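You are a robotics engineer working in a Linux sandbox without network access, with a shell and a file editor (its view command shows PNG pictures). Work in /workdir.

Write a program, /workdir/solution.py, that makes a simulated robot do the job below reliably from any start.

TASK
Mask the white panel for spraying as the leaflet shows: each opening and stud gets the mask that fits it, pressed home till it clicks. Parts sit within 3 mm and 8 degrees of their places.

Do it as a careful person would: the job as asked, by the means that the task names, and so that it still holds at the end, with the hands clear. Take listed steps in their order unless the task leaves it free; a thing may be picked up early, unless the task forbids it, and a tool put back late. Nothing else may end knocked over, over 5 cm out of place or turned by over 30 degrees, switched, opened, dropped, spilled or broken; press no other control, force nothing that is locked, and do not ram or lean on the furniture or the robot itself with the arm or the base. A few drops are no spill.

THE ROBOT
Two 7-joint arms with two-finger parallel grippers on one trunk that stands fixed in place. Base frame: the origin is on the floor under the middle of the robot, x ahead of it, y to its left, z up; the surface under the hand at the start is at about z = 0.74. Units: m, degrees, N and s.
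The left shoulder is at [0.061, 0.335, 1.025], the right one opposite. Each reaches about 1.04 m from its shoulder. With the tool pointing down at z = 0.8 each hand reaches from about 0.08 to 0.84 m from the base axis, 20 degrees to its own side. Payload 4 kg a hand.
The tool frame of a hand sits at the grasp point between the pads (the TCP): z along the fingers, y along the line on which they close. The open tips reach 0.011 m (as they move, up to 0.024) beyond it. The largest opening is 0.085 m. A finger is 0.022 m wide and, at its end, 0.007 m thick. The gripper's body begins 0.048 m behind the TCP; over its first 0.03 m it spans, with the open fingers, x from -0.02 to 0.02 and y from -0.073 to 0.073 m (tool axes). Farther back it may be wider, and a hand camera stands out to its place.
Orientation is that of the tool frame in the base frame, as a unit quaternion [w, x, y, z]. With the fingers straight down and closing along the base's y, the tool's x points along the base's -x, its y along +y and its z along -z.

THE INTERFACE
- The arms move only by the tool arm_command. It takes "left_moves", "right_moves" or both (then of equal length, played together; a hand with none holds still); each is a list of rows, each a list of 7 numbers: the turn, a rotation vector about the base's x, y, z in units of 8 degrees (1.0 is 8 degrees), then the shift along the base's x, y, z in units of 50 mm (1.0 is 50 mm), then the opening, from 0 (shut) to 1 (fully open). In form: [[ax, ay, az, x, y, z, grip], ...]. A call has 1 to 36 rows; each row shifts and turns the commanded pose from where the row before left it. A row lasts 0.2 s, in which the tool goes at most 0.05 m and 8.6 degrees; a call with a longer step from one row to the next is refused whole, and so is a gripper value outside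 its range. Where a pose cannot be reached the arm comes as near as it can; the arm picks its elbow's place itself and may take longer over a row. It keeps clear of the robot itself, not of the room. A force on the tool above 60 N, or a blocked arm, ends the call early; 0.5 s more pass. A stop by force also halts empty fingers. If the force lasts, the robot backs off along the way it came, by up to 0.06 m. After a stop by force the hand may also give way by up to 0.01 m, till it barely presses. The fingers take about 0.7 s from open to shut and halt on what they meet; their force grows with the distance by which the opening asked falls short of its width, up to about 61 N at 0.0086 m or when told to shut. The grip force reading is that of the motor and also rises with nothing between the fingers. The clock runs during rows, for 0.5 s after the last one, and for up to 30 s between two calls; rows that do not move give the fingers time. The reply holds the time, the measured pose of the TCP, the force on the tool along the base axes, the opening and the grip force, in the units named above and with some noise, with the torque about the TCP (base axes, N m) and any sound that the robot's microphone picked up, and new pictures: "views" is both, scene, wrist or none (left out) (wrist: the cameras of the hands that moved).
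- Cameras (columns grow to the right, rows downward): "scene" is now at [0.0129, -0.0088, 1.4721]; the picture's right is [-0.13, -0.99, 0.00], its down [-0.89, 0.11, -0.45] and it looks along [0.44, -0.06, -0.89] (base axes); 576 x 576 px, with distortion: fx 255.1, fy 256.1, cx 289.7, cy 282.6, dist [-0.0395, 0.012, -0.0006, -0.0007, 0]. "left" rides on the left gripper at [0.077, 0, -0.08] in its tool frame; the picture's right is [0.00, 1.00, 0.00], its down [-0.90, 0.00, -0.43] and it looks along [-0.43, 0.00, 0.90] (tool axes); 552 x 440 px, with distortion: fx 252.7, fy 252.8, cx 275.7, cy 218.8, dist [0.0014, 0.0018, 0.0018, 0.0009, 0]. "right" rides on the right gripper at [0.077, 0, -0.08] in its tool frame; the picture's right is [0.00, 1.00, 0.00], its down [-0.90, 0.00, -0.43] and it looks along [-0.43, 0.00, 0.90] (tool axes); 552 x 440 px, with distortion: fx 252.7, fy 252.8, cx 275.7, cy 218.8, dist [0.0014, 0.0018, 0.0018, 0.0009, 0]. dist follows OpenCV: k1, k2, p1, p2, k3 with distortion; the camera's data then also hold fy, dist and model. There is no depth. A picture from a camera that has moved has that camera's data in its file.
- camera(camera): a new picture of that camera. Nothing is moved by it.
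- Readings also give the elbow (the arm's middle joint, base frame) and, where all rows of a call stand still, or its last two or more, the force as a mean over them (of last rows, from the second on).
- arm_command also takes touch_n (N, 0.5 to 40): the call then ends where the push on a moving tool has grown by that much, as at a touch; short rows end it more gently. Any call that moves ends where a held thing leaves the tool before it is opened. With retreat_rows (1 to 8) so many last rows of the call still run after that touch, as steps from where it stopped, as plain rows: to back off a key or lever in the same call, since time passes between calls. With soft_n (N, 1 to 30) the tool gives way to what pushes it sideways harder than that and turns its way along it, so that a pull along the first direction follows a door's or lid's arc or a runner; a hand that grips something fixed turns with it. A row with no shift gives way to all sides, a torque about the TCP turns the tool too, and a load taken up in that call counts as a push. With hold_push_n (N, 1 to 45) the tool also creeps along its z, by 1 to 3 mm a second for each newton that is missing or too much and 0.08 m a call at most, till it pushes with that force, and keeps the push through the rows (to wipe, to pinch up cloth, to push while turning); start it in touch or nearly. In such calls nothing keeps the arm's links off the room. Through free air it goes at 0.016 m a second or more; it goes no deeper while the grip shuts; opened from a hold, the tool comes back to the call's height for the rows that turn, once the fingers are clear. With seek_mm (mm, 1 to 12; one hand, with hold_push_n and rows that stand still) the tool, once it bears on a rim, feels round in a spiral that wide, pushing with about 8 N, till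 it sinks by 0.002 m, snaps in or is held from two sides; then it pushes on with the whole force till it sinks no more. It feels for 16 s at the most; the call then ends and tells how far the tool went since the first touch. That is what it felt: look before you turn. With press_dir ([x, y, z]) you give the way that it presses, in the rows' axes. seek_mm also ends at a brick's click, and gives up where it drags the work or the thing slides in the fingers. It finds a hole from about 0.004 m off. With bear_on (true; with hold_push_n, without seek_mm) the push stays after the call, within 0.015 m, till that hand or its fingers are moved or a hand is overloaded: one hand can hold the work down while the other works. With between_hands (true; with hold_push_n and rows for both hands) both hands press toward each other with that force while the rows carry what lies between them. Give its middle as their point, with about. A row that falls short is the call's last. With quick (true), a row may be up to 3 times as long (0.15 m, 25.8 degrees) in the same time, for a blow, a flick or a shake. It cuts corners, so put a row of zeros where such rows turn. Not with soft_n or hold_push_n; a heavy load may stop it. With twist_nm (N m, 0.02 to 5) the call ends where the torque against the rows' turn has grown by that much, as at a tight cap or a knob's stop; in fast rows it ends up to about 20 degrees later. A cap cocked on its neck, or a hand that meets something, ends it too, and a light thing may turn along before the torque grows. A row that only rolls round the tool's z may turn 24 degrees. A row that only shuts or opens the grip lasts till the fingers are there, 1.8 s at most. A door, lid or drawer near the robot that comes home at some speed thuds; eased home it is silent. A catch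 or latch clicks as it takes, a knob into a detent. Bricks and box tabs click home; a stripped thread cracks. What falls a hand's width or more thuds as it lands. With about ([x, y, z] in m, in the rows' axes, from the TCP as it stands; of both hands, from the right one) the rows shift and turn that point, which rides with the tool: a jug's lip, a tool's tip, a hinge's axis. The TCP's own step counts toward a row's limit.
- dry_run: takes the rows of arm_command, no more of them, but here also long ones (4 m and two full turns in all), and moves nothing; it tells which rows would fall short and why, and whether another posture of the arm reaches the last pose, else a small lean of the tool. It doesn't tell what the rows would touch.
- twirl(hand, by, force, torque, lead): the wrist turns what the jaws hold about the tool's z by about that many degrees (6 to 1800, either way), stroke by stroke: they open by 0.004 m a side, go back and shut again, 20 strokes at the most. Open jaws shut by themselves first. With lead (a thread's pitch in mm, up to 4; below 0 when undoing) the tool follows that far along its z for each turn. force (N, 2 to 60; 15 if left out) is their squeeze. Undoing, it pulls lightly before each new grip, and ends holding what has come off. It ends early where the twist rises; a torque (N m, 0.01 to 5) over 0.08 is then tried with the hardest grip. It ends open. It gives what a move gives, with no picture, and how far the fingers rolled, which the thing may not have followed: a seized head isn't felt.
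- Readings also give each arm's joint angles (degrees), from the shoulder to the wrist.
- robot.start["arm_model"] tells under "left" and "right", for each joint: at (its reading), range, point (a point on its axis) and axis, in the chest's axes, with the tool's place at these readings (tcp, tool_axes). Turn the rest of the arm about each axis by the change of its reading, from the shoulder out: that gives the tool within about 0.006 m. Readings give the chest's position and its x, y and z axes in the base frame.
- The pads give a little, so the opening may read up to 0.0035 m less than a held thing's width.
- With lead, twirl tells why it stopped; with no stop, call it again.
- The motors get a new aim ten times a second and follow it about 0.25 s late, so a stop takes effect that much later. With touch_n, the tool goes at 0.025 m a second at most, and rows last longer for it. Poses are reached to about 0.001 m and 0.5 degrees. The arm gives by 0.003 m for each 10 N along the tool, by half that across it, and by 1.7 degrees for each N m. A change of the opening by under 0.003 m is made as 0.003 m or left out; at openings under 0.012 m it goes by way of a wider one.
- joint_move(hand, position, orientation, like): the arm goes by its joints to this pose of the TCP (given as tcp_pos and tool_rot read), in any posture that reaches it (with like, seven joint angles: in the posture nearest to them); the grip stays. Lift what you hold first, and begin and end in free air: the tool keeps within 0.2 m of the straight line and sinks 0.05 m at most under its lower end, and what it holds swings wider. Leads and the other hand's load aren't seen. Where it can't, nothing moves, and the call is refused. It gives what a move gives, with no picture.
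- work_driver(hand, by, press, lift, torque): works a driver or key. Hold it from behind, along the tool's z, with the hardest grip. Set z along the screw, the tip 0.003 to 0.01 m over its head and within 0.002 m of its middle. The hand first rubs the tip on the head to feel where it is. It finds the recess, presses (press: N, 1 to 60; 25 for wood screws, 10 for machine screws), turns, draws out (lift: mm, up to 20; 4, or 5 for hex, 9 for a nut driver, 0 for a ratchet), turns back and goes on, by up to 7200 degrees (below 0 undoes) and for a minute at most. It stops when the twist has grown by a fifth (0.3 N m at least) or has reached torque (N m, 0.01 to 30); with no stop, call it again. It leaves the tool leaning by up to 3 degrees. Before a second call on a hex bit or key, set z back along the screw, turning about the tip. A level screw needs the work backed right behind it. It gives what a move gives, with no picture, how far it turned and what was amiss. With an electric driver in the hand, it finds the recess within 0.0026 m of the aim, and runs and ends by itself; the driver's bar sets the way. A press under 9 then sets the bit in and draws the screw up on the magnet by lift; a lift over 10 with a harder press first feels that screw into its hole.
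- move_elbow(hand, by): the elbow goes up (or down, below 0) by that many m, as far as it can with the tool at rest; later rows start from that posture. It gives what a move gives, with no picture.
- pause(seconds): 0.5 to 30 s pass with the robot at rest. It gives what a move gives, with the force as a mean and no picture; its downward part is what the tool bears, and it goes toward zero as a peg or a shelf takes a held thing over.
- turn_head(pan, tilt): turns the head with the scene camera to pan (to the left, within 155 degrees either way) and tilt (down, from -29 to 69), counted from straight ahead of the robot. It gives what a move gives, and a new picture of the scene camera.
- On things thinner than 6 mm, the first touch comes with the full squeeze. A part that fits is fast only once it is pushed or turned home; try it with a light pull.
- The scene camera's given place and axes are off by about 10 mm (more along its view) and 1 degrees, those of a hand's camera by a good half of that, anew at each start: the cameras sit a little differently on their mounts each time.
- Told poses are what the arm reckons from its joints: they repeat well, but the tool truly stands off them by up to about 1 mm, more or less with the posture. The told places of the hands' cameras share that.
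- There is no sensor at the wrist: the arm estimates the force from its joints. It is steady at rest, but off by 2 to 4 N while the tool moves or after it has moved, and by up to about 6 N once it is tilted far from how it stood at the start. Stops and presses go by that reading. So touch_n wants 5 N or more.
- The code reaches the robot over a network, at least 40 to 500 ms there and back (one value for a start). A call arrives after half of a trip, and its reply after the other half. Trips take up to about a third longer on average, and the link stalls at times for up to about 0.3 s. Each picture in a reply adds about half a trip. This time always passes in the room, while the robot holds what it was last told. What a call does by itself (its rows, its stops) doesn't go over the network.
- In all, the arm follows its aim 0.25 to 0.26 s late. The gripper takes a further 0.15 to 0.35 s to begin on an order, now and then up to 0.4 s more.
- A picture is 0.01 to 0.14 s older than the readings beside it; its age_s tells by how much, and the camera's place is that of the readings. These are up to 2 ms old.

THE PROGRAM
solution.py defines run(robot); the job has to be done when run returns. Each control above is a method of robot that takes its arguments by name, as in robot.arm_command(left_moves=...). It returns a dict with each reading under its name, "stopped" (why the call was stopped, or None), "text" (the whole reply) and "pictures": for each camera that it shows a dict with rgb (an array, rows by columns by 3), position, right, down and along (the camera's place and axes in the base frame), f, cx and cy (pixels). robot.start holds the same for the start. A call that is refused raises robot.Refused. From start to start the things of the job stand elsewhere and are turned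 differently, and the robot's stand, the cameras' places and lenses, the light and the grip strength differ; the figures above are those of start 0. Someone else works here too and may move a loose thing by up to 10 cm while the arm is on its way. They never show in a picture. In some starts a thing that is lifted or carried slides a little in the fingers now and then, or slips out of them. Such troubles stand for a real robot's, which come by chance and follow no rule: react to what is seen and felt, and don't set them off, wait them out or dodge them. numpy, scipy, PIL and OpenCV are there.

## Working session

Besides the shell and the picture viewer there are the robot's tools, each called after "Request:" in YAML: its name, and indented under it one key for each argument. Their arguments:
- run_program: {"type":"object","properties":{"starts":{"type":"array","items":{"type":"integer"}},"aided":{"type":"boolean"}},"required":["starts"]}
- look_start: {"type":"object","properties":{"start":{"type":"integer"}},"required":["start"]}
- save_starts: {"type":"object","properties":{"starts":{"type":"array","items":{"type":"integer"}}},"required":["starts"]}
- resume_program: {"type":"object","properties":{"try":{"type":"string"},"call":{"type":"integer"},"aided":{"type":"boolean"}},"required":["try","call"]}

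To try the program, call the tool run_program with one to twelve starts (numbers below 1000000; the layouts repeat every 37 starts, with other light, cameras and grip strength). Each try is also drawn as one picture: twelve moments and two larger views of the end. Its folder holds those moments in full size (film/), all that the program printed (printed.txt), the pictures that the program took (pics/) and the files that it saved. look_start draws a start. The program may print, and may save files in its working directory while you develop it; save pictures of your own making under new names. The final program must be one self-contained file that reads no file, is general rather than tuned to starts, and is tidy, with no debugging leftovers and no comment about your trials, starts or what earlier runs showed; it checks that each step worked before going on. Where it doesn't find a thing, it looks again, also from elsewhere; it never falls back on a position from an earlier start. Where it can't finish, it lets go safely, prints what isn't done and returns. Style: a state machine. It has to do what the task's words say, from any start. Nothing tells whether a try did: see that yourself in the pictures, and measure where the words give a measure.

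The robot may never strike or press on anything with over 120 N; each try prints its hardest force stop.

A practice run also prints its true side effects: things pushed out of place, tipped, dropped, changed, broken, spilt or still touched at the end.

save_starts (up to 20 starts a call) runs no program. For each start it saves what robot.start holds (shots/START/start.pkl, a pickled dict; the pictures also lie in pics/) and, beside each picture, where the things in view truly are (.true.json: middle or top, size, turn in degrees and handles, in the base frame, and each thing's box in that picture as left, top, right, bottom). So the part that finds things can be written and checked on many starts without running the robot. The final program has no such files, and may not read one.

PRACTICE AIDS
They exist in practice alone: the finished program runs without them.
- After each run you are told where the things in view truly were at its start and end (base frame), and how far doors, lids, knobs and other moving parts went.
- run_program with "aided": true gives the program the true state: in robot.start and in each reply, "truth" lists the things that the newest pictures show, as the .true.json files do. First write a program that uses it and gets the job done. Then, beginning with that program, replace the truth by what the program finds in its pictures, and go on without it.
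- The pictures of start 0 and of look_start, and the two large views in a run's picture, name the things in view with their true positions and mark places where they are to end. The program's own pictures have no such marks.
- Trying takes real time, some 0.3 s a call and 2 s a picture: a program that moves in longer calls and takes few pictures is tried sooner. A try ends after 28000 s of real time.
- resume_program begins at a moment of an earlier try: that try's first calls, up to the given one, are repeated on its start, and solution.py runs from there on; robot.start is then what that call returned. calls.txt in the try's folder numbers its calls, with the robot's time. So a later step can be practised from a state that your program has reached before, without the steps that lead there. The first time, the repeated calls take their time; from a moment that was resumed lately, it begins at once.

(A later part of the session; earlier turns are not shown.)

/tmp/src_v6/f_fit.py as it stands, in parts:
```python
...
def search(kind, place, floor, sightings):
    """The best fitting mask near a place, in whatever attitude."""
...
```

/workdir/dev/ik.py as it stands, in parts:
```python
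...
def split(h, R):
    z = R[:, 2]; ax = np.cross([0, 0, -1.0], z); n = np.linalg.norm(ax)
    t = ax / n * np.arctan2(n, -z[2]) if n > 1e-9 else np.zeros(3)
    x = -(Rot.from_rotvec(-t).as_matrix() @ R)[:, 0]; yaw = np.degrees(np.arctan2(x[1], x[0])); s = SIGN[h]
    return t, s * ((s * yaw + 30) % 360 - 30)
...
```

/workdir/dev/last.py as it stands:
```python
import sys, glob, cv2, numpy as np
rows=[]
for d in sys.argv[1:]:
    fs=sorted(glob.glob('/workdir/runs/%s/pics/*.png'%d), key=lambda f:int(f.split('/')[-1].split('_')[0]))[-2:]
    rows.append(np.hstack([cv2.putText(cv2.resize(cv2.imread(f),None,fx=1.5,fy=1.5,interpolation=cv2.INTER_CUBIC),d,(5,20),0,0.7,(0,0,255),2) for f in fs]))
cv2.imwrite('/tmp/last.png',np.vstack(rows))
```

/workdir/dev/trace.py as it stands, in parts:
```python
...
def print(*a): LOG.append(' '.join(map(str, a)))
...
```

Request:
run_program:
  starts: [498,502,503,505,506,507,508,509,510,511,512,513]
  aided: false

```text
start 498: the program ran to its end; ended at 1240 s after 694 calls; force stops 0; side effects: none; picture: runs/067_start498/film.png
truly, at the start (base frame, m): window mask middle [0.501, 0.425, 0.755], turned -27.0 degrees; slot mask middle [0.392, 0.404, 0.748], turned -135.0 degrees; slot mask middle [0.609, 0.251, 0.748], turned 172.0 degrees; large masking plug middle [0.454, -0.05, 0.757], turned 85.0 degrees; medium masking plug middle [0.441, -0.223, 0.749], turned 74.0 degrees; medium masking plug middle [0.52, -0.047, 0.749], turned -136.0 degrees; masking cap middle [0.4, -0.081, 0.746], turned 44.0 degrees; masking cap middle [0.48, 0.005, 0.746], turned -94.0 degrees; masking cap middle [0.43, -0.1, 0.746], turned -116.0 degrees; small masking plug middle [0.398, 0.144, 0.747], turned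 -82.0 degrees; small masking plug middle [0.416, 0.336, 0.747], turned -71.0 degrees; small masking plug middle [0.449, 0.087, 0.747], turned 98.0 degrees; small masking plug middle [0.397, 0.273, 0.747], turned -95.0 degrees; sample cover middle [0.485, 0.56, 0.755], turned 0.0 degrees; retaining ring middle [0.49, -0.31, 0.748], turned 90.0 degrees
truly, at the end (base frame, m): window mask middle [0.611, 0.13, 0.79], turned -90.0 degrees; slot mask middle [0.575, 0.018, 0.79], turned -90.0 degrees; slot mask middle [0.575, 0.182, 0.79], turned 90.0 degrees; large masking plug middle [0.611, 0.056, 0.79], turned 100.0 degrees; medium masking plug middle [0.545, 0.112, 0.79], turned 17.0 degrees; medium masking plug middle [0.539, 0.152, 0.79], turned -4.0 degrees; masking cap middle [0.567, 0.062, 0.794], turned 9.0 degrees; masking cap middle [0.529, 0.076, 0.794], turned 129.0 degrees; masking cap middle [0.529, 0.042, 0.794], turned -98.0 degrees; small masking plug middle [0.527, 0.006, 0.79], turned -27.0 degrees; small masking plug middle [0.527, 0.194, 0.79], turned 0.0 degrees; small masking plug middle [0.623, 0.006, 0.79], turned 152.0 degrees; small masking plug middle [0.623, 0.194, 0.79], turned 13.0 degrees; air cap middle [0.49, -0.39, 0.758], turned -90.0 degrees; retaining ring middle [0.49, -0.31, 0.748], turned 90.0 degrees; sample cover middle [0.485, 0.56, 0.755], turned 0.0 degrees
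truly, parts that move: brown mailer right inner wall turns from 90 (shut) to 0 (open) degrees: 0 at the start, 0 to 0 on the way, 0 at the end
END calls 694 sim 1240 real 1127 seated 13

start 502: the program ran to its end; ended at 1032 s after 481 calls; force stops 0; side effects: none; picture: runs/067_start502/film.png
truly, at the start (base frame, m): window mask middle [0.402, 0.296, 0.755], turned 53.0 degrees; slot mask middle [0.421, 0.084, 0.748], turned 69.0 degrees; slot mask middle [0.65, 0.316, 0.748], turned 142.0 degrees; large masking plug middle [0.556, -0.365, 0.757], turned -129.0 degrees; medium masking plug middle [0.474, -0.325, 0.749], turned 80.0 degrees; medium masking plug middle [0.733, -0.233, 0.749], turned 151.0 degrees; masking cap middle [0.399, -0.267, 0.746], turned 73.0 degrees; masking cap middle [0.535, -0.125, 0.76], turned -62.0 degrees; masking cap middle [0.439, -0.058, 0.746], turned 97.0 degrees; small masking plug middle [0.558, 0.144, 0.747], turned -174.0 degrees; small masking plug middle [0.425, 0.138, 0.747], turned 138.0 degrees; small masking plug middle [0.733, 0.296, 0.747], turned -135.0 degrees; small masking plug middle [0.466, -0.131, 0.747], turned -11.0 degrees; retaining ring middle [0.49, -0.41, 0.748], turned 90.0 degrees; sample cover middle [0.485, 0.46, 0.755], turned 0.0 degrees
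truly, at the end (base frame, m): window mask middle [0.611, 0.03, 0.79], turned -90.0 degrees; slot mask middle [0.575, -0.082, 0.79], turned -90.0 degrees; slot mask middle [0.575, 0.082, 0.79], turned -90.0 degrees; large masking plug middle [0.611, -0.044, 0.79], turned 111.0 degrees; medium masking plug middle [0.545, 0.012, 0.79], turned 23.0 degrees; medium masking plug middle [0.539, 0.052, 0.79], turned 161.0 degrees; masking cap middle [0.529, -0.024, 0.794], turned 9.0 degrees; masking cap middle [0.567, -0.038, 0.794], turned 11.0 degrees; small masking plug middle [0.527, -0.094, 0.79], turned 127.0 degrees; small masking plug middle [0.527, 0.094, 0.79], turned 148.0 degrees; small masking plug middle [0.623, -0.094, 0.79], turned 156.0 degrees; small masking plug middle [0.623, 0.094, 0.79], turned -149.0 degrees; sample cover middle [0.485, 0.46, 0.755], turned 0.0 degrees; retaining ring middle [0.49, -0.41, 0.748], turned 90.0 degrees; air cap middle [0.49, -0.49, 0.758], turned -90.0 degrees; brown mailer right inner wall middle [0.365, 0.543, 0.741], turned to 0.0 degrees (shut 90.0, open 0.0)
truly, parts that move: brown mailer right inner wall turns from 90 (shut) to 0 (open) degrees: 0 at the start, 0 to 0 on the way, 0 at the end; brown mailer right wall top turns from 90 (shut) to 0 (open) degrees: 0 at the start, 0 to 0 on the way, 0 at the end; brown mailer right outer wall turns from 90 (shut) to 0 (open) degrees: -0 at the start, -0 to -0 on the way, -0 at the end
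END calls 481 sim 1032 real 900 seated 13

start 503: the program ran to its end; ended at 952 s after 526 calls; force stops 0; side effects: none; picture: runs/067_start503/film.png
truly, at the start (base frame, m): window mask middle [0.422, 0.283, 0.755], turned 103.0 degrees; slot mask middle [0.419, 0.123, 0.748], turned 142.0 degrees; slot mask middle [0.521, 0.272, 0.748], turned 75.0 degrees; large masking plug middle [0.446, -0.075, 0.757], turned 125.0 degrees; medium masking plug middle [0.566, -0.199, 0.749], turned 167.0 degrees; medium masking plug middle [0.439, -0.331, 0.749], turned 134.0 degrees; masking cap middle [0.409, -0.38, 0.746], turned -49.0 degrees; masking cap middle [0.381, -0.063, 0.746], turned 63.0 degrees; masking cap middle [0.554, -0.316, 0.76], turned 30.0 degrees; small masking plug middle [0.395, 0.19, 0.747], turned 102.0 degrees; small masking plug middle [0.481, 0.005, 0.747], turned 10.0 degrees; small masking plug middle [0.657, 0.284, 0.747], turned 20.0 degrees; small masking plug middle [0.434, -0.13, 0.747], turned 22.0 degrees; retaining ring middle [0.49, -0.46, 0.748], turned 90.0 degrees; leaflet middle [0.774, -0.016, 0.873], turned -91.0 degrees; clogged nozzle middle [0.6, -0.487, 0.762], turned 90.0 degrees
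truly, at the end (base frame, m): window mask middle [0.611, -0.02, 0.79], turned 90.0 degrees; slot mask middle [0.575, -0.132, 0.79], turned -90.0 degrees; slot mask middle [0.575, 0.032, 0.79], turned -91.0 degrees; large masking plug middle [0.611, -0.094, 0.79], turned 141.0 degrees; medium masking plug middle [0.545, -0.038, 0.79], turned -162.0 degrees; medium masking plug middle [0.539, 0.002, 0.79], turned -163.0 degrees; masking cap middle [0.529, -0.108, 0.794], turned -147.0 degrees; masking cap middle [0.567, -0.088, 0.794], turned 26.0 degrees; masking cap middle [0.529, -0.074, 0.794], turned 31.0 degrees; small masking plug middle [0.527, -0.144, 0.79], turned -27.0 degrees; small masking plug middle [0.623, 0.044, 0.79], turned -153.0 degrees; small masking plug middle [0.623, -0.144, 0.79], turned 150.0 degrees; small masking plug middle [0.527, 0.044, 0.79], turned 28.0 degrees; sample cover middle [0.485, 0.41, 0.755], turned 0.0 degrees; retaining ring middle [0.49, -0.46, 0.748], turned 90.0 degrees; brown mailer right inner wall middle [0.365, 0.493, 0.741], turned to 0.0 degrees (shut 90.0, open 0.0)
truly, parts that move: brown mailer right inner wall turns from 90 (shut) to 0 (open) degrees: 0 at the start, 0 to 0 on the way, 0 at the end; brown mailer right wall top turns from 90 (shut) to 0 (open) degrees: 0 at the start, 0 to 0 on the way, 0 at the end
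END calls 526 sim 952 real 866 seated 13

start 505: the program ran to its end; ended at 1032 s after 538 calls; force stops 0; side effects: none; picture: runs/067_start505/film.png
truly, at the start (base frame, m): window mask middle [0.385, 0.104, 0.755], turned 53.0 degrees; slot mask middle [0.546, 0.354, 0.748], turned -2.0 degrees; slot mask middle [0.442, -0.002, 0.748], turned 35.0 degrees; large masking plug middle [0.45, -0.3, 0.757], turned 106.0 degrees; medium masking plug middle [0.502, -0.296, 0.749], turned 77.0 degrees; medium masking plug middle [0.471, 0.072, 0.749], turned 141.0 degrees; masking cap middle [0.53, -0.094, 0.746], turned -34.0 degrees; masking cap middle [0.443, -0.094, 0.746], turned 71.0 degrees; masking cap middle [0.449, -0.244, 0.746], turned 176.0 degrees; small masking plug middle [0.405, 0.337, 0.747], turned 56.0 degrees; small masking plug middle [0.401, 0.17, 0.747], turned 176.0 degrees; small masking plug middle [0.539, 0.202, 0.747], turned 166.0 degrees; small masking plug middle [0.465, 0.12, 0.747], turned 44.0 degrees; retaining ring middle [0.49, -0.36, 0.748], turned 90.0 degrees; clogged nozzle middle [0.6, -0.387, 0.762], turned 90.0 degrees; new nozzle middle [0.6, -0.433, 0.762], turned 90.0 degrees
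truly, at the end (base frame, m): window mask middle [0.611, 0.08, 0.79], turned -90.0 degrees; slot mask middle [0.575, -0.032, 0.79], turned 90.0 degrees; slot mask middle [0.575, 0.132, 0.79], turned 91.0 degrees; large masking plug middle [0.611, 0.006, 0.79], turned 152.0 degrees; medium masking plug middle [0.545, 0.062, 0.79], turned 14.0 degrees; medium masking plug middle [0.539, 0.102, 0.79], turned 157.0 degrees; masking cap middle [0.529, -0.008, 0.794], turned 129.0 degrees; masking cap middle [0.567, 0.012, 0.794], turned 169.0 degrees; masking cap middle [0.529, 0.026, 0.794], turned 172.0 degrees; small masking plug middle [0.527, 0.144, 0.79], turned 146.0 degrees; small masking plug middle [0.623, -0.044, 0.79], turned 153.0 degrees; small masking plug middle [0.623, 0.144, 0.79], turned -151.0 degrees; small masking plug middle [0.527, -0.044, 0.79], turned 152.0 degrees; air cap middle [0.49, -0.44, 0.758], turned -90.0 degrees; retaining ring middle [0.49, -0.36, 0.748], turned 90.0 degrees; sample cover middle [0.485, 0.51, 0.755], turned 0.0 degrees
truly, parts that move: brown mailer right inner wall turns from 90 (shut) to 0 (open) degrees: 0 at the start, 0 to 0 on the way, 0 at the end; brown mailer right wall top turns from 90 (shut) to 0 (open) degrees: 0 at the start, 0 to 0 on the way, 0 at the end
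END calls 538 sim 1032 real 925 seated 13

start 506: the program ran to its end; ended at 971 s after 554 calls; force stops 0; side effects: none; picture: runs/067_start506/film.png
truly, at the start (base frame, m): window mask middle [0.407, 0.116, 0.755], turned 2.0 degrees; slot mask middle [0.521, 0.379, 0.748], turned 87.0 degrees; slot mask middle [0.442, 0.185, 0.748], turned 107.0 degrees; large masking plug middle [0.447, -0.105, 0.758], turned -125.0 degrees; medium masking plug middle [0.727, -0.197, 0.749], turned 163.0 degrees; medium masking plug middle [0.458, -0.28, 0.749], turned -151.0 degrees; masking cap middle [0.404, -0.021, 0.746], turned 115.0 degrees; masking cap middle [0.484, 0.074, 0.746], turned 174.0 degrees; masking cap middle [0.406, -0.257, 0.746], turned 154.0 degrees; small masking plug middle [0.661, 0.174, 0.747], turned -100.0 degrees; small masking plug middle [0.386, 0.201, 0.747], turned 17.0 degrees; small masking plug middle [0.57, 0.381, 0.747], turned 42.0 degrees; small masking plug middle [0.641, 0.349, 0.747], turned -170.0 degrees; leaflet middle [0.784, 0.05, 0.873], turned -90.0 degrees; retaining ring middle [0.49, -0.36, 0.748], turned 90.0 degrees
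truly, at the end (base frame, m): window mask middle [0.611, 0.08, 0.79], turned 90.0 degrees; slot mask middle [0.575, -0.032, 0.79], turned -90.0 degrees; slot mask middle [0.575, 0.132, 0.79], turned -90.0 degrees; large masking plug middle [0.611, 0.006, 0.79], turned -75.0 degrees; medium masking plug middle [0.539, 0.102, 0.79], turned 96.0 degrees; medium masking plug middle [0.545, 0.062, 0.79], turned 136.0 degrees; masking cap middle [0.567, 0.012, 0.794], turned 150.0 degrees; masking cap middle [0.529, -0.008, 0.794], turned 166.0 degrees; masking cap middle [0.529, 0.026, 0.794], turned -128.0 degrees; small masking plug middle [0.623, 0.144, 0.79], turned -162.0 degrees; small masking plug middle [0.527, 0.144, 0.79], turned 152.0 degrees; small masking plug middle [0.623, -0.044, 0.79], turned 154.0 degrees; small masking plug middle [0.527, -0.044, 0.79], turned 162.0 degrees; air cap middle [0.49, -0.44, 0.758], turned -90.0 degrees; retaining ring middle [0.49, -0.36, 0.748], turned 90.0 degrees; sample cover middle [0.485, 0.51, 0.755], turned 0.0 degrees
truly, parts that move: brown mailer right inner wall turns from 90 (shut) to 0 (open) degrees: 0 at the start, 0 to 0 on the way, 0 at the end; brown mailer right wall top turns from 90 (shut) to 0 (open) degrees: 0 at the start, 0 to 0 on the way, 0 at the end
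END calls 554 sim 971 real 896 seated 13

start 507: the program ran to its end; ended at 991 s after 517 calls; force stops 0; side effects: none; picture: runs/067_start507/film.png
truly, at the start (base frame, m): window mask middle [0.53, 0.275, 0.755], turned 150.0 degrees; slot mask middle [0.483, 0.041, 0.751], turned -74.0 degrees; slot mask middle [0.399, 0.129, 0.748], turned 156.0 degrees; large masking plug middle [0.566, -0.196, 0.758], turned 129.0 degrees; medium masking plug middle [0.433, -0.212, 0.749], turned 155.0 degrees; medium masking plug middle [0.521, -0.385, 0.749], turned -109.0 degrees; masking cap middle [0.384, -0.292, 0.746], turned 59.0 degrees; masking cap middle [0.465, -0.025, 0.746], turned -81.0 degrees; masking cap middle [0.577, -0.321, 0.76], turned 159.0 degrees; small masking plug middle [0.596, 0.102, 0.747], turned 164.0 degrees; small masking plug middle [0.41, -0.107, 0.747], turned 34.0 degrees; small masking plug middle [0.645, 0.11, 0.747], turned -79.0 degrees; small masking plug middle [0.489, -0.112, 0.747], turned -100.0 degrees; sample cover middle [0.485, 0.41, 0.755], turned 0.0 degrees; leaflet middle [0.779, -0.036, 0.873], turned -89.0 degrees; brown mailer right inner wall middle [0.365, 0.493, 0.741], turned to 0.0 degrees (shut 90.0, open 0.0)
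truly, at the end (base frame, m): window mask middle [0.611, -0.02, 0.79], turned 90.0 degrees; slot mask middle [0.575, -0.132, 0.79], turned -90.0 degrees; slot mask middle [0.575, 0.032, 0.79], turned -90.0 degrees; large masking plug middle [0.611, -0.094, 0.79], turned -167.0 degrees; medium masking plug middle [0.539, 0.002, 0.79], turned -180.0 degrees; medium masking plug middle [0.545, -0.038, 0.79], turned -159.0 degrees; masking cap middle [0.529, -0.074, 0.794], turned 29.0 degrees; masking cap middle [0.529, -0.108, 0.794], turned -146.0 degrees; masking cap middle [0.567, -0.088, 0.794], turned -172.0 degrees; small masking plug middle [0.623, -0.144, 0.79], turned 175.0 degrees; small masking plug middle [0.623, 0.044, 0.79], turned -9.0 degrees; small masking plug middle [0.527, -0.144, 0.79], turned -166.0 degrees; small masking plug middle [0.527, 0.044, 0.79], turned -163.0 degrees; sample cover middle [0.485, 0.41, 0.755], turned 0.0 degrees; retaining ring middle [0.49, -0.46, 0.748], turned 90.0 degrees; brown mailer right inner wall middle [0.365, 0.493, 0.741], turned to 0.0 degrees (shut 90.0, open 0.0)
truly, parts that move: brown mailer right inner wall turns from 90 (shut) to 0 (open) degrees: 0 at the start, 0 to 0 on the way, 0 at the end; brown mailer right wall top turns from 90 (shut) to 0 (open) degrees: 0 at the start, 0 to 0 on the way, 0 at the end
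END calls 517 sim 991 real 893 seated 13

start 508: the program ran to its end; ended at 974 s after 448 calls; force stops 0; side effects: none; picture: runs/067_start508/film.png
truly, at the start (base frame, m): window mask middle [0.764, 0.264, 0.755], turned -52.0 degrees; slot mask middle [0.44, 0.129, 0.748], turned -28.0 degrees; slot mask middle [0.446, 0.208, 0.748], turned -158.0 degrees; large masking plug middle [0.467, -0.338, 0.757], turned -107.0 degrees; medium masking plug middle [0.446, -0.207, 0.749], turned 32.0 degrees; medium masking plug middle [0.484, -0.107, 0.749], turned 134.0 degrees; masking cap middle [0.522, 0.022, 0.746], turned 22.0 degrees; masking cap middle [0.515, -0.183, 0.76], turned 8.0 degrees; masking cap middle [0.564, -0.296, 0.746], turned -47.0 degrees; small masking plug middle [0.537, 0.313, 0.747], turned 3.0 degrees; small masking plug middle [0.603, 0.33, 0.747], turned -79.0 degrees; small masking plug middle [0.51, 0.126, 0.747], turned 116.0 degrees; small masking plug middle [0.447, 0.007, 0.747], turned -86.0 degrees; sample cover middle [0.535, 0.46, 0.755], turned 0.0 degrees; brown mailer right inner wall middle [0.415, 0.543, 0.741], turned to 0.0 degrees (shut 90.0, open 0.0); brown mailer right wall top middle [0.415, 0.575, 0.741], turned to 0.0 degrees (shut 90.0, open 0.0)
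truly, at the end (base frame, m): window mask middle [0.661, 0.03, 0.79], turned -90.0 degrees; slot mask middle [0.625, -0.082, 0.79], turned -90.0 degrees; slot mask middle [0.625, 0.082, 0.79], turned -90.0 degrees; large masking plug middle [0.661, -0.044, 0.79], turned 144.0 degrees; medium masking plug middle [0.595, 0.012, 0.79], turned 43.0 degrees; medium masking plug middle [0.589, 0.052, 0.79], turned 28.0 degrees; masking cap middle [0.579, -0.024, 0.794], turned 34.0 degrees; masking cap middle [0.617, -0.038, 0.794], turned 50.0 degrees; masking cap middle [0.579, -0.058, 0.794], turned 100.0 degrees; small masking plug middle [0.673, -0.094, 0.79], turned -37.0 degrees; small masking plug middle [0.577, 0.094, 0.79], turned 151.0 degrees; small masking plug middle [0.577, -0.094, 0.79], turned 148.0 degrees; small masking plug middle [0.673, 0.094, 0.79], turned -156.0 degrees; sample cover middle [0.535, 0.46, 0.755], turned 0.0 degrees; retaining ring middle [0.54, -0.41, 0.748], turned 90.0 degrees; brown mailer right inner wall middle [0.415, 0.543, 0.741], turned to 0.0 degrees (shut 90.0, open 0.0)
truly, parts that move: brown mailer right inner wall turns from 90 (shut) to 0 (open) degrees: 0 at the start, 0 to 0 on the way, 0 at the end; brown mailer right wall top turns from 90 (shut) to 0 (open) degrees: 0 at the start, 0 to 0 on the way, 0 at the end
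END calls 448 sim 974 real 869 seated 13

start 509: the program ran to its end; ended at 1140 s after 586 calls; force stops 0; side effects: none; picture: runs/067_start509/film.png
truly, at the start (base frame, m): window mask middle [0.527, 0.313, 0.758], turned -132.0 degrees; slot mask middle [0.529, 0.042, 0.748], turned 109.0 degrees; slot mask middle [0.446, 0.318, 0.748], turned 15.0 degrees; large masking plug middle [0.516, -0.097, 0.757], turned 110.0 degrees; medium masking plug middle [0.659, 0.147, 0.749], turned -163.0 degrees; medium masking plug middle [0.631, -0.293, 0.749], turned -19.0 degrees; masking cap middle [0.673, -0.122, 0.76], turned 140.0 degrees; masking cap middle [0.477, -0.043, 0.746], turned 104.0 degrees; masking cap middle [0.552, -0.342, 0.746], turned -159.0 degrees; small masking plug middle [0.457, 0.114, 0.747], turned 71.0 degrees; small masking plug middle [0.699, 0.16, 0.747], turned -159.0 degrees; small masking plug middle [0.763, 0.306, 0.747], turned 34.0 degrees; sample cover middle [0.535, 0.46, 0.755], turned 0.0 degrees; retaining ring middle [0.54, -0.41, 0.748], turned 90.0 degrees
truly, at the end (base frame, m): window mask middle [0.661, 0.03, 0.79], turned 90.0 degrees; slot mask middle [0.625, -0.082, 0.79], turned -91.0 degrees; slot mask middle [0.625, 0.082, 0.79], turned -90.0 degrees; large masking plug middle [0.661, -0.044, 0.79], turned -121.0 degrees; medium masking plug middle [0.589, 0.052, 0.79], turned -127.0 degrees; medium masking plug middle [0.595, 0.012, 0.79], turned 176.0 degrees; masking cap middle [0.579, -0.058, 0.794], turned -167.0 degrees; masking cap middle [0.617, -0.038, 0.794], turned -128.0 degrees; masking cap middle [0.579, -0.024, 0.794], turned -127.0 degrees; small masking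 plug middle [0.577, -0.094, 0.79], turned -164.0 degrees; small masking plug middle [0.673, -0.094, 0.79], turned 154.0 degrees; small masking plug middle [0.673, 0.094, 0.79], turned -111.0 degrees; small masking plug middle [0.577, 0.094, 0.79], turned 149.0 degrees; sample cover middle [0.535, 0.46, 0.755], turned 0.0 degrees; retaining ring middle [0.54, -0.41, 0.748], turned 90.0 degrees; brown mailer right inner wall middle [0.415, 0.543, 0.741], turned to 0.0 degrees (shut 90.0, open 0.0)
truly, parts that move: brown mailer right inner wall turns from 90 (shut) to 0 (open) degrees: 0 at the start, 0 to 0 on the way, 0 at the end; brown mailer right wall top turns from 90 (shut) to 0 (open) degrees: 0 at the start, 0 to 0 on the way, 0 at the end; brown mailer right outer wall turns from 90 (shut) to 0 (open) degrees: -0 at the start, -0 to -0 on the way, -0 at the end
END calls 586 sim 1140 real 1005 seated 13

start 510: the program ran to its end; ended at 1065 s after 561 calls; force stops 0; side effects: none; picture: runs/067_start510/film.png
truly, at the start (base frame, m): window mask middle [0.742, 0.258, 0.755], turned -156.0 degrees; slot mask middle [0.551, 0.25, 0.748], turned -147.0 degrees; slot mask middle [0.429, 0.136, 0.748], turned 84.0 degrees; large masking plug middle [0.464, -0.065, 0.757], turned 179.0 degrees; medium masking plug middle [0.675, -0.019, 0.749], turned -29.0 degrees; medium masking plug middle [0.46, 0.012, 0.749], turned -169.0 degrees; masking cap middle [0.435, -0.324, 0.746], turned -171.0 degrees; masking cap middle [0.463, -0.267, 0.76], turned -128.0 degrees; masking cap middle [0.665, -0.323, 0.746], turned 97.0 degrees; small masking plug middle [0.392, 0.147, 0.747], turned 99.0 degrees; small masking plug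 middle [0.432, 0.267, 0.747], turned 175.0 degrees; small masking plug middle [0.491, 0.091, 0.747], turned 167.0 degrees; small masking plug middle [0.413, -0.022, 0.747], turned -66.0 degrees; retaining ring middle [0.49, -0.46, 0.748], turned 90.0 degrees; clogged nozzle middle [0.6, -0.487, 0.762], turned 90.0 degrees; air cap middle [0.49, -0.54, 0.758], turned -90.0 degrees
truly, at the end (base frame, m): window mask middle [0.611, -0.02, 0.79], turned -90.0 degrees; slot mask middle [0.575, -0.132, 0.79], turned -90.0 degrees; slot mask middle [0.575, 0.032, 0.79], turned -90.0 degrees; large masking plug middle [0.611, -0.094, 0.79], turned -122.0 degrees; medium masking plug middle [0.539, 0.002, 0.79], turned 91.0 degrees; medium masking plug middle [0.545, -0.038, 0.79], turned -145.0 degrees; masking cap middle [0.529, -0.074, 0.794], turned 177.0 degrees; masking cap middle [0.567, -0.088, 0.794], turned -129.0 degrees; masking cap middle [0.529, -0.108, 0.794], turned -171.0 degrees; small masking plug middle [0.623, -0.144, 0.79], turned 149.0 degrees; small masking plug middle [0.527, 0.044, 0.79], turned 151.0 degrees; small masking plug middle [0.527, -0.144, 0.79], turned -137.0 degrees; small masking plug middle [0.623, 0.044, 0.79], turned -150.0 degrees; sample cover middle [0.485, 0.41, 0.755], turned 0.0 degrees; retaining ring middle [0.49, -0.46, 0.748], turned 90.0 degrees; brown mailer right inner wall middle [0.365, 0.493, 0.741], turned to 0.0 degrees (shut 90.0, open 0.0)
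truly, parts that move: brown mailer right inner wall turns from 90 (shut) to 0 (open) degrees: 0 at the start, 0 to 0 on the way, 0 at the end; brown mailer right wall top turns from 90 (shut) to 0 (open) degrees: 0 at the start, 0 to 0 on the way, 0 at the end; brown mailer right outer wall turns from 90 (shut) to 0 (open) degrees: -0 at the start, -0 to -0 on the way, -0 at the end
END calls 561 sim 1064 real 964 seated 13

start 511: the program ran to its end; ended at 1345 s after 709 calls; force stops 0; side effects: none; picture: runs/067_start511/film.png
truly, at the start (base frame, m): window mask middle [0.707, 0.224, 0.755], turned 91.0 degrees; slot mask middle [0.387, 0.291, 0.748], turned 89.0 degrees; slot mask middle [0.484, -0.078, 0.748], turned 5.0 degrees; large masking plug middle [0.421, -0.112, 0.757], turned 11.0 degrees; medium masking plug middle [0.475, 0.001, 0.749], turned 13.0 degrees; medium masking plug middle [0.66, -0.202, 0.749], turned 90.0 degrees; masking cap middle [0.481, -0.382, 0.746], turned -63.0 degrees; masking cap middle [0.553, -0.192, 0.752], turned -120.0 degrees; masking cap middle [0.403, -0.01, 0.746], turned -30.0 degrees; small masking plug middle [0.429, 0.163, 0.747], turned -157.0 degrees; small masking plug middle [0.661, 0.063, 0.747], turned -103.0 degrees; small masking plug middle [0.615, 0.185, 0.75], turned -11.0 degrees; small masking plug middle [0.486, 0.076, 0.747], turned 143.0 degrees; sample cover middle [0.485, 0.41, 0.755], turned 0.0 degrees; leaflet middle [0.784, -0.05, 0.873], turned -90.0 degrees; retaining ring middle [0.49, -0.46, 0.748], turned 90.0 degrees
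truly, at the end (base frame, m): window mask middle [0.611, -0.02, 0.79], turned 90.0 degrees; slot mask middle [0.575, 0.032, 0.79], turned -91.0 degrees; slot mask middle [0.575, -0.132, 0.79], turned -90.0 degrees; large masking plug middle [0.611, -0.094, 0.79], turned 44.0 degrees; medium masking plug middle [0.545, -0.038, 0.79], turned -151.0 degrees; medium masking plug middle [0.539, 0.002, 0.79], turned -51.0 degrees; masking cap middle [0.529, -0.074, 0.794], turned -140.0 degrees; masking cap middle [0.529, -0.108, 0.794], turned -130.0 degrees; masking cap middle [0.567, -0.088, 0.794], turned -156.0 degrees; small masking plug middle [0.623, 0.044, 0.79], turned -163.0 degrees; small masking plug middle [0.527, -0.144, 0.79], turned -137.0 degrees; small masking plug middle [0.623, -0.144, 0.79], turned -108.0 degrees; small masking plug middle [0.527, 0.044, 0.79], turned -118.0 degrees; sample cover middle [0.485, 0.41, 0.755], turned 0.0 degrees; retaining ring middle [0.49, -0.46, 0.748], turned 90.0 degrees; brown mailer right inner wall middle [0.365, 0.493, 0.741], turned to 0.0 degrees (shut 90.0, open 0.0)
truly, parts that move: brown mailer right inner wall turns from 90 (shut) to 0 (open) degrees: 0 at the start, 0 to 0 on the way, 0 at the end; brown mailer right wall top turns from 90 (shut) to 0 (open) degrees: 0 at the start, 0 to 0 on the way, 0 at the end; brown mailer right outer wall turns from 90 (shut) to 0 (open) degrees: -0 at the start, -0 to -0 on the way, -0 at the end
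END calls 709 sim 1345 real 1162 seated 13

start 512: the program ran to its end; ended at 948 s after 464 calls; force stops 0; side effects: none; picture: runs/067_start512/film.png
truly, at the start (base frame, m): window mask middle [0.641, 0.319, 0.755], turned 52.0 degrees; slot mask middle [0.485, 0.195, 0.751], turned -84.0 degrees; slot mask middle [0.658, 0.145, 0.755], turned 169.0 degrees; large masking plug middle [0.74, -0.282, 0.757], turned -26.0 degrees; medium masking plug middle [0.475, -0.165, 0.749], turned -104.0 degrees; medium masking plug middle [0.586, -0.297, 0.749], turned 155.0 degrees; masking cap middle [0.551, -0.226, 0.76], turned -46.0 degrees; masking cap middle [0.642, -0.207, 0.76], turned -18.0 degrees; masking cap middle [0.452, -0.313, 0.746], turned 116.0 degrees; small masking plug middle [0.516, 0.004, 0.747], turned 62.0 degrees; small masking plug middle [0.445, 0.26, 0.747], turned 32.0 degrees; small masking plug middle [0.537, 0.069, 0.747], turned 132.0 degrees; small masking plug middle [0.444, 0.025, 0.747], turned 111.0 degrees; retaining ring middle [0.54, -0.41, 0.748], turned 90.0 degrees; clogged nozzle middle [0.65, -0.437, 0.762], turned 90.0 degrees; air cap middle [0.54, -0.49, 0.758], turned -90.0 degrees
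truly, at the end (base frame, m): window mask middle [0.661, 0.03, 0.79], turned 90.0 degrees; slot mask middle [0.625, -0.082, 0.79], turned 90.0 degrees; slot mask middle [0.625, 0.082, 0.79], turned 90.0 degrees; large masking plug middle [0.661, -0.044, 0.79], turned -104.0 degrees; medium masking plug middle [0.595, 0.012, 0.79], turned -157.0 degrees; medium masking plug middle [0.589, 0.052, 0.79], turned -161.0 degrees; masking cap middle [0.617, -0.038, 0.794], turned -150.0 degrees; masking cap middle [0.579, -0.024, 0.794], turned -146.0 degrees; masking cap middle [0.579, -0.058, 0.794], turned -162.0 degrees; small masking plug middle [0.577, 0.094, 0.79], turned 29.0 degrees; small masking plug middle [0.673, -0.094, 0.79], turned 154.0 degrees; small masking plug middle [0.577, -0.094, 0.79], turned -138.0 degrees; small masking plug middle [0.673, 0.094, 0.79], turned -137.0 degrees; sample cover middle [0.535, 0.46, 0.755], turned 0.0 degrees; retaining ring middle [0.54, -0.41, 0.748], turned 90.0 degrees; brown mailer right inner wall middle [0.415, 0.543, 0.741], turned to 0.0 degrees (shut 90.0, open 0.0)
truly, parts that move: brown mailer right inner wall turns from 90 (shut) to 0 (open) degrees: 0 at the start, 0 to 0 on the way, 0 at the end; brown mailer right wall top turns from 90 (shut) to 0 (open) degrees: 0 at the start, 0 to 0 on the way, 0 at the end; brown mailer right outer wall turns from 90 (shut) to 0 (open) degrees: -0 at the start, -0 to -0 on the way, -0 at the end
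END calls 464 sim 948 real 848 seated 13

start 513: the program ran to its end; ended at 1164 s after 635 calls; force stops 0; side effects: none; picture: runs/067_start513/film.png
truly, at the start (base frame, m): window mask middle [0.609, 0.261, 0.758], turned 37.0 degrees; slot mask middle [0.532, 0.285, 0.748], turned -146.0 degrees; slot mask middle [0.726, 0.251, 0.748], turned 109.0 degrees; large masking plug middle [0.681, -0.197, 0.757], turned -66.0 degrees; medium masking plug middle [0.728, -0.389, 0.749], turned 165.0 degrees; medium masking plug middle [0.504, -0.18, 0.749], turned 107.0 degrees; masking cap middle [0.487, -0.347, 0.746], turned -148.0 degrees; masking cap middle [0.668, -0.278, 0.755], turned -178.0 degrees; masking cap middle [0.514, -0.017, 0.746], turned -116.0 degrees; small masking plug middle [0.465, 0.219, 0.747], turned -169.0 degrees; small masking plug middle [0.465, -0.127, 0.747], turned -23.0 degrees; small masking plug middle [0.458, -0.021, 0.747], turned -82.0 degrees; small masking plug middle [0.696, 0.099, 0.747], turned 33.0 degrees; sample cover middle [0.535, 0.41, 0.755], turned 0.0 degrees
truly, at the end (base frame, m): window mask middle [0.661, -0.02, 0.79], turned -90.0 degrees; slot mask middle [0.625, -0.132, 0.79], turned -91.0 degrees; slot mask middle [0.625, 0.032, 0.79], turned -90.0 degrees; large masking plug middle [0.661, -0.094, 0.79], turned 142.0 degrees; medium masking plug middle [0.595, -0.038, 0.79], turned -141.0 degrees; medium masking plug middle [0.589, 0.002, 0.79], turned 16.0 degrees; masking cap middle [0.579, -0.108, 0.794], turned 170.0 degrees; masking cap middle [0.617, -0.088, 0.794], turned 40.0 degrees; masking cap middle [0.579, -0.074, 0.794], turned -26.0 degrees;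 small masking plug middle [0.673, -0.144, 0.79], turned 147.0 degrees; small masking plug middle [0.673, 0.044, 0.79], turned -147.0 degrees; small masking plug middle [0.577, 0.044, 0.79], turned -152.0 degrees; small masking plug middle [0.577, -0.144, 0.79], turned 163.0 degrees; brown mailer right inner wall middle [0.415, 0.493, 0.741], turned to 0.0 degrees (shut 90.0, open 0.0); sample cover middle [0.535, 0.41, 0.755], turned 0.0 degrees; brown mailer right wall top middle [0.415, 0.525, 0.741], turned to 0.0 degrees (shut 90.0, open 0.0)
truly, parts that move: brown mailer right inner wall turns from 90 (shut) to 0 (open) degrees: 0 at the start, 0 to 0 on the way, 0 at the end; brown mailer right wall top turns from 90 (shut) to 0 (open) degrees: 0 at the start, 0 to 0 on the way, 0 at the end; brown mailer right outer wall turns from 90 (shut) to 0 (open) degrees: -0 at the start, -0 to -0 on the way, -0 at the end
END calls 635 sim 1164 real 1076 seated 13
```

```bash
cd /workdir; python dev/last.py runs/067_start502; python - <<'E'
import glob,re,numpy as np
rows=[]
for f in sorted(glob.glob('/workdir/runs/067_*/log.txt')):
    for l in open(f):
        m=re.search(r'CARRY (\w+) (\w+) rows (\d+) from \[(.*?)\] to \[(.*?)\] minx (-?\d+) maxz (-?\d+)',l)
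        if m:
            a,b=[np.array(m[i].split(),int) for i in (4,5)]
            rows.append((f[-11:-8],m[1],m[2],int(m[3]),a,b,int(m[6]),int(m[7])))
print(len(rows))
for st in sorted({r[1] for r in rows}):
    R=[r for r in rows if r[1]==st]
    print(st,len(R),'maxz pct',np.percentile([r[7] for r in R],[10,50,90,100]),'rows',np.percentile([r[3] for r in R],[10,50,90,100]),'end z',np.percentile([r[5][2] for r in R],[10,50,90,100]))
for r in rows:
    if r[6]<min(r[4][0],r[5][0])-8 or r[7]>150 or r[6]<-205: print(r)
E
grep -h -E "^(pick|seat|hand over|choose|press|set down|shove|survey|inspect|locate|recover|dispatch):" runs/067_*/log.txt | cut -c1-90 | sed 's/row [0-9]*/row N/' | sort | uniq -c; grep -c UNFLIP runs/067_*/log.txt | tr '\n' ' '
```

```text
341
hand_over 139 maxz pct [105. 105. 108. 296.] rows [ 9. 16. 36. 43.] end z [105. 105. 108. 296.]
seat 159 maxz pct [101. 106. 109. 258.] rows [11. 22. 44. 76.] end z [ 96. 101. 101. 101.]
set_down 43 maxz pct [ 35.2  84.  110.4 189. ] rows [10.  15.  34.8 42. ] end z [26.  27.  30.8 31. ]
('502', 'hand_over', 'left', 36, array([-116,    1,   32]), array([-100,   -8,  108]), -128, 108)
('502', 'hand_over', 'right', 34, array([-109, -132,   31]), array([-100,    5,  105]), -120, 105)
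('503', 'seat', 'left', 30, array([-101,    7,  108]), array([-46, -58,  96]), -101, 258)
('503', 'hand_over', 'right', 39, array([-94,  56,  31]), array([-100,    5,  105]), -116, 105)
('505', 'hand_over', 'left', 27, array([-109,  306,   32]), array([-100,   -3,  107]), -118, 107)
('505', 'hand_over', 'left', 30, array([-109,   69,   33]), array([-100,   -5,  105]), -120, 105)
('506', 'seat', 'right', 43, array([-101,   -8,  104]), array([ 0, 82, 99]), -101, 258)
('506', 'set_down', 'right', 37, array([ 154, -247,   35]), array([-120,  -30,   30]), -120, 189)
('507', 'seat', 'right', 44, array([-99,  -4, 103]), array([ 0, 82, 99]), -99, 257)
('507', 'hand_over', 'right', 26, array([-109,   23,   31]), array([-100,    8,  108]), -121, 108)
('507', 'seat', 'left', 30, array([-98,   9, 106]), array([-46, -58,  96]), -98, 256)
('510', 'hand_over', 'right', 29, array([ -91, -238,   45]), array([-100,    8,  108]), -114, 108)
('510', 'hand_over', 'right', 36, array([-118,  -26,   30]), array([-100,    8,  108]), -127, 108)
('511', 'hand_over', 'right', 38, array([-101,   52,   34]), array([-100,    5,  105]), -117, 105)
('511', 'hand_over', 'right', 6, array([  93, -174,   33]), array([  43, -174,  198]), 43, 198)
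('511', 'hand_over', 'right', 9, array([  43, -174,  198]), array([ -80, -428,  296]), -80, 296)
('511', 'hand_over', 'right', 21, array([ -47, -358,  269]), array([-139, -380,  226]), -139, 269)
('511', 'hand_over', 'right', 21, array([-140, -379,  226]), array([-222, -307,  201]), -222, 226)
('511', 'hand_over', 'right', 29, array([-167, -361,  202]), array([-100,    3,  107]), -167, 202)
('511', 'hand_over', 'right', 30, array([ -95, -334,   31]), array([-100,    8,  108]), -116, 108)
('511', 'seat', 'left', 30, array([-100,    9,  106]), array([-46, -58,  96]), -100, 256)
('512', 'seat', 'right', 44, array([-100,   -3,  107]), array([  0, -82,  99]), -100, 257)
('512', 'hand_over', 'right', 30, array([ -75, -225,   46]), array([-100,    8,  108]), -109, 108)
('513', 'hand_over', 'right', 43, array([-100,   16,  102]), array([-101,   12,  139]), -103, 167)
      1 hand over: stopped in row N (right hand): the held thing left the tool; the commanded pose
      1 hand over: the medium plug doesn't show between the fingers
      1 pick: the cap is not where it was
      2 pick: the fingers met something on their way in
      2 pick: the fingers missed the cap
      2 pick: the fingers missed the slot mask
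      1 pick: the fingers missed the window mask
      1 seat: stopped in row N (left hand): the held thing left the tool; the commanded pose is no
      3 seat: the cap didn't go in
      1 seat: the cap doesn't show between the fingers
      1 set down: stopped in row N (left hand): the held thing left the tool; the commanded pose 
      1 set down: stopped in row N (left hand): the held thing left the tool; the commanded pose i
      1 set down: stopped in row N (right hand): the held thing left the tool; the commanded pose 
runs/067_start498/log.txt:1 runs/067_start502/log.txt:1 runs/067_start503/log.txt:0 runs/067_start505/log.txt:0 runs/067_start506/log.txt:0 runs/067_start507/log.txt:0 runs/067_start508/log.txt:2 runs/067_start509/log.txt:2 runs/067_start510/log.txt:1 runs/067_start511/log.txt:3 runs/067_start512/log.txt:3 runs/067_start513/log.txt:1 Traceback (most recent call last):
  File "/workdir/dev/last.py", line 5, in <module>
    rows.append(np.hstack([cv2.putText(cv2.resize(cv2.imread(f),None,fx=1.5,fy=1.5,interpolation=cv2.INTER_CUBIC),d,(5,20),0,0.7,(0,0,255),2) for f in fs]))
                ~~~~~~~~~^^^^^^^^^^^^^^^^^^^^^^^^^^^^^^^^^^^^^^^^^^^^^^^^^^^^^^^^^^^^^^^^^^^^^^^^^^^^^^^^^^^^^^^^^^^^^^^^^^^^^^^^^^^^^^^^^^^^^^^^^^^^^^^^^^
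    return _nx.concatenate(arrs, 1, dtype=dtype, casting=casting)
           ~~~~~~~~~~~~~~~^^^^^^^^^^^^^^^^^^^^^^^^^^^^^^^^^^^^^^^
ValueError: need at least one array to concatenate
```

View /tmp/last.png

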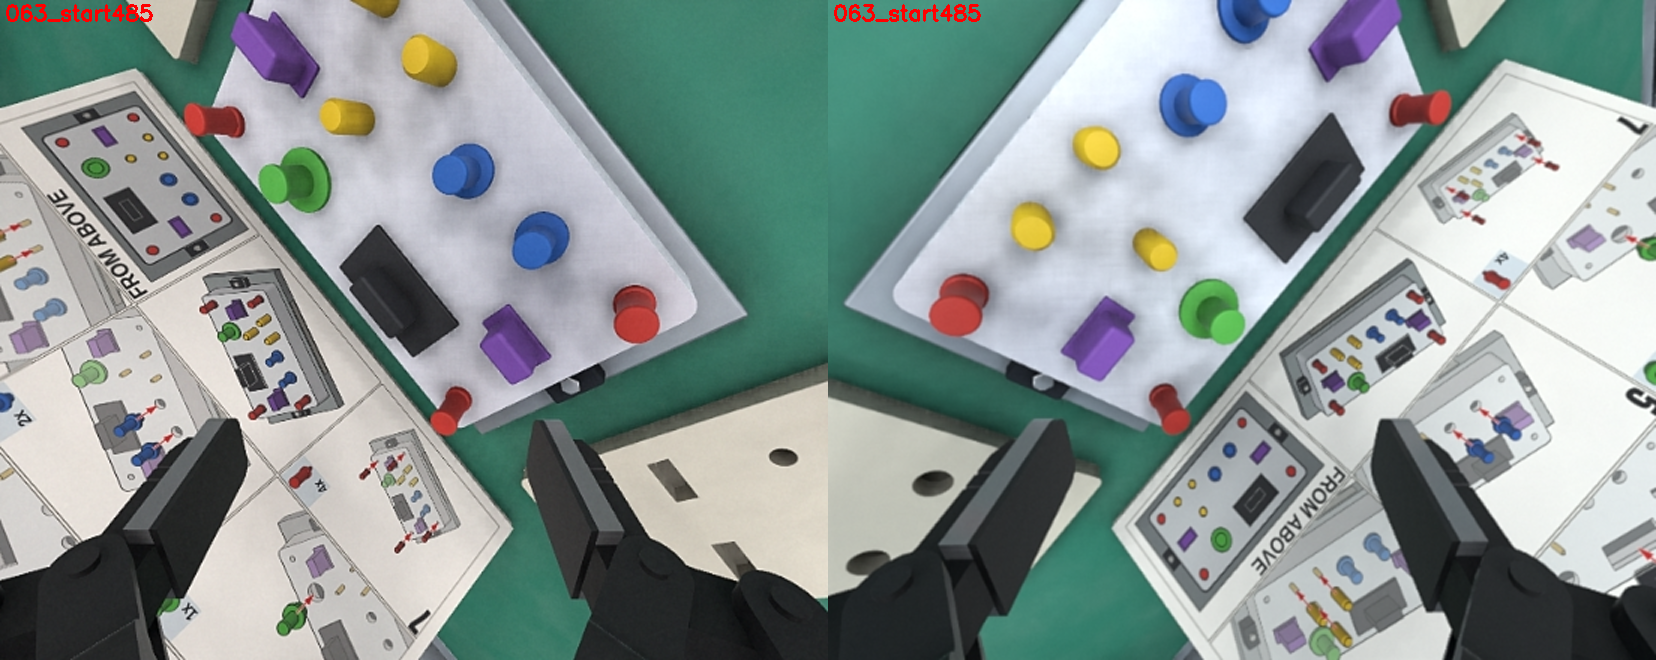

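```bash
cd /workdir && python dev/last.py 067_start502 && python -c "
import cv2; im=cv2.imread('/tmp/last.png'); cv2.imwrite('/tmp/last.png', cv2.resize(im,None,fx=0.66,fy=0.66,interpolation=cv2.INTER_AREA))"; grep -B14 -A8 "rows 6 from \[  93" runs/067_start511/log.txt | cut -c1-190; echo; grep -B12 -A3 "maxz 258" runs/067_start503/log.txt | cut -c1-170;  grep -B3 -A3 "maxz 25" runs/067_start507/log.txt | cut -c1-170
```

```text
[245 463s] SET_DOWN right open 18.9 pitch 120
    CARRY set_down right rows 42 from [  82 -151   35] to [-130  -10   31] minx -130 maxz 131
    stopped: stopped in row 7 (right hand): the held thing left the tool; the commanded pose is now the measured one
     heard: thud
set down: stopped in row 7 (right hand): the held thing left the tool; the commanded pose is now the measured one
[246 465s] RECOVER right open 14.9 pitch 120
[248 467s] SURVEY 
    found b0.89 y0.90 y0.88 y0.89 r0.85 r0.88 r0.81 r0.87 panel [575.3 -50. ]
[267 493s] PICK blue [  95 -172   10] tilt 100 right cost 5.8 lean 40 pitch 60 w 21 gap 2.5 
    UNFLIP right [ 96.   8. 128. 123. -34.  26.  38.]
    JOINT_MOVE right
    reg 42 [-2.4 -1.9 -2.   2.2 -0.9  1.7]
    fit 0.92 d [ 0.2 -0.3  0. ] 0.4deg 
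[281 543s] HAND_OVER right open 20.1 pitch 60
    CARRY hand_over right rows 6 from [  93 -174   33] to [  43 -174  198] minx 43 maxz 198
    CARRY hand_over right rows 9 from [  43 -174  198] to [ -80 -428  296] minx -80 maxz 296
    stopped: stopped in row 6 (right hand): the held thing left the tool; the commanded pose is now the measured one
     heard: thud
    UNFLIP right [ 52.   1.  58. 124.  20.  17. -27.]
    CARRY hand_over right rows 21 from [ -47 -358  269] to [-139 -380  226] minx -139 maxz 269
    CARRY hand_over right rows 21 from [-140 -379  226] to [-222 -307  201] minx -222 maxz 226
    JOINT_MOVE right
    CARRY hand_over right rows 29 from [-167 -361  202] to [-100    3  107] minx -167 maxz 202

    fit 0.93 d [ 1.4  1.8 -2.6] 2.5deg 
    press 8:7.8[0.5,0.2] 2(-1,1) o13.0 | 22:1.2[0.2,0.6] 23(0,1) o13.0 | 34:0.4[-0.1,0.6] 37(-2,1) o13.0* | 3:0.5[0.2,0.4] 4(2,-1) o13.0*
    fit 0.87 d [-0.   0.2 -0. ] 0.3deg 
[352 625s] PICK yellow [-166 -330    6] tilt 90 right cost 1.5 lean 0 pitch 90 w 13 gap 4.0 hollow 0.55
    reg 41 [-0.5  0.8 -0.5  0.9 -2.6  0.6]
    fit 0.93 d [-0.2 -0.3 -0. ] 0.0deg 
    hollow 2.44
[360 639s] HAND_OVER right open 10.8 pitch 90
    CARRY hand_over right rows 30 from [-167 -329   31] to [-100    8  108] minx -167 maxz 108
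    fit 0.83 d [ 0.  -0.1 -0.1] 0.5deg 
    fit 0.83 d [ 0.   0.  -0.2] 2.3deg 
[368 655s] SEAT left open 10.4 pitch 0
    CARRY seat left rows 30 from [-101    7  108] to [-46 -58  96] minx -101 maxz 258
    reg 156 [ 0.1  0.1 -0.4 -2.5  0.9 -1.7]
    reg 122 [ 0.   0.2 -0.2  2.5 -0.1 -1.3]
    fit 0.91 d [-0.3  0.3 -1. ] 0.1deg 
    CARRY hand_over left rows 22 from [-178  180   32] to [-100   -6  105] minx -178 maxz 105
    fit 0.93 d [ 0.   2.2 -1.1] 1.6deg 
[62 116s] SEAT right open 11.5 pitch 0
    CARRY seat right rows 44 from [-99  -4 103] to [ 0 82 99] minx -99 maxz 257
    reg 169 [ 0.4 -1.7 -0.9 -0.9 -5.6 -1.1]
    reg 242 [ 2.5 -0.5  0.9 -1.1 -2.2  0.3]
    fit 0.94 d [1.4 0.8 0.9] 0.9deg 
--
    fit 0.84 d [-0.   1.5 -0.9] 0.6deg 
    fit 0.84 d [-0.   1.4 -0.9] 0.7deg 
[328 626s] SEAT left open 10.8 pitch 0
    CARRY seat left rows 30 from [-98   9 106] to [-46 -58  96] minx -98 maxz 256
    reg 162 [ 0.1 -0.7 -0.2 -1.3  0.7 -0.8]
    reg 128 [-3.3  0.5  0.7 -4.9 -0.   0.7]
    fit 0.92 d [-0.7 -0.1 -1.2] 0.1deg 
```

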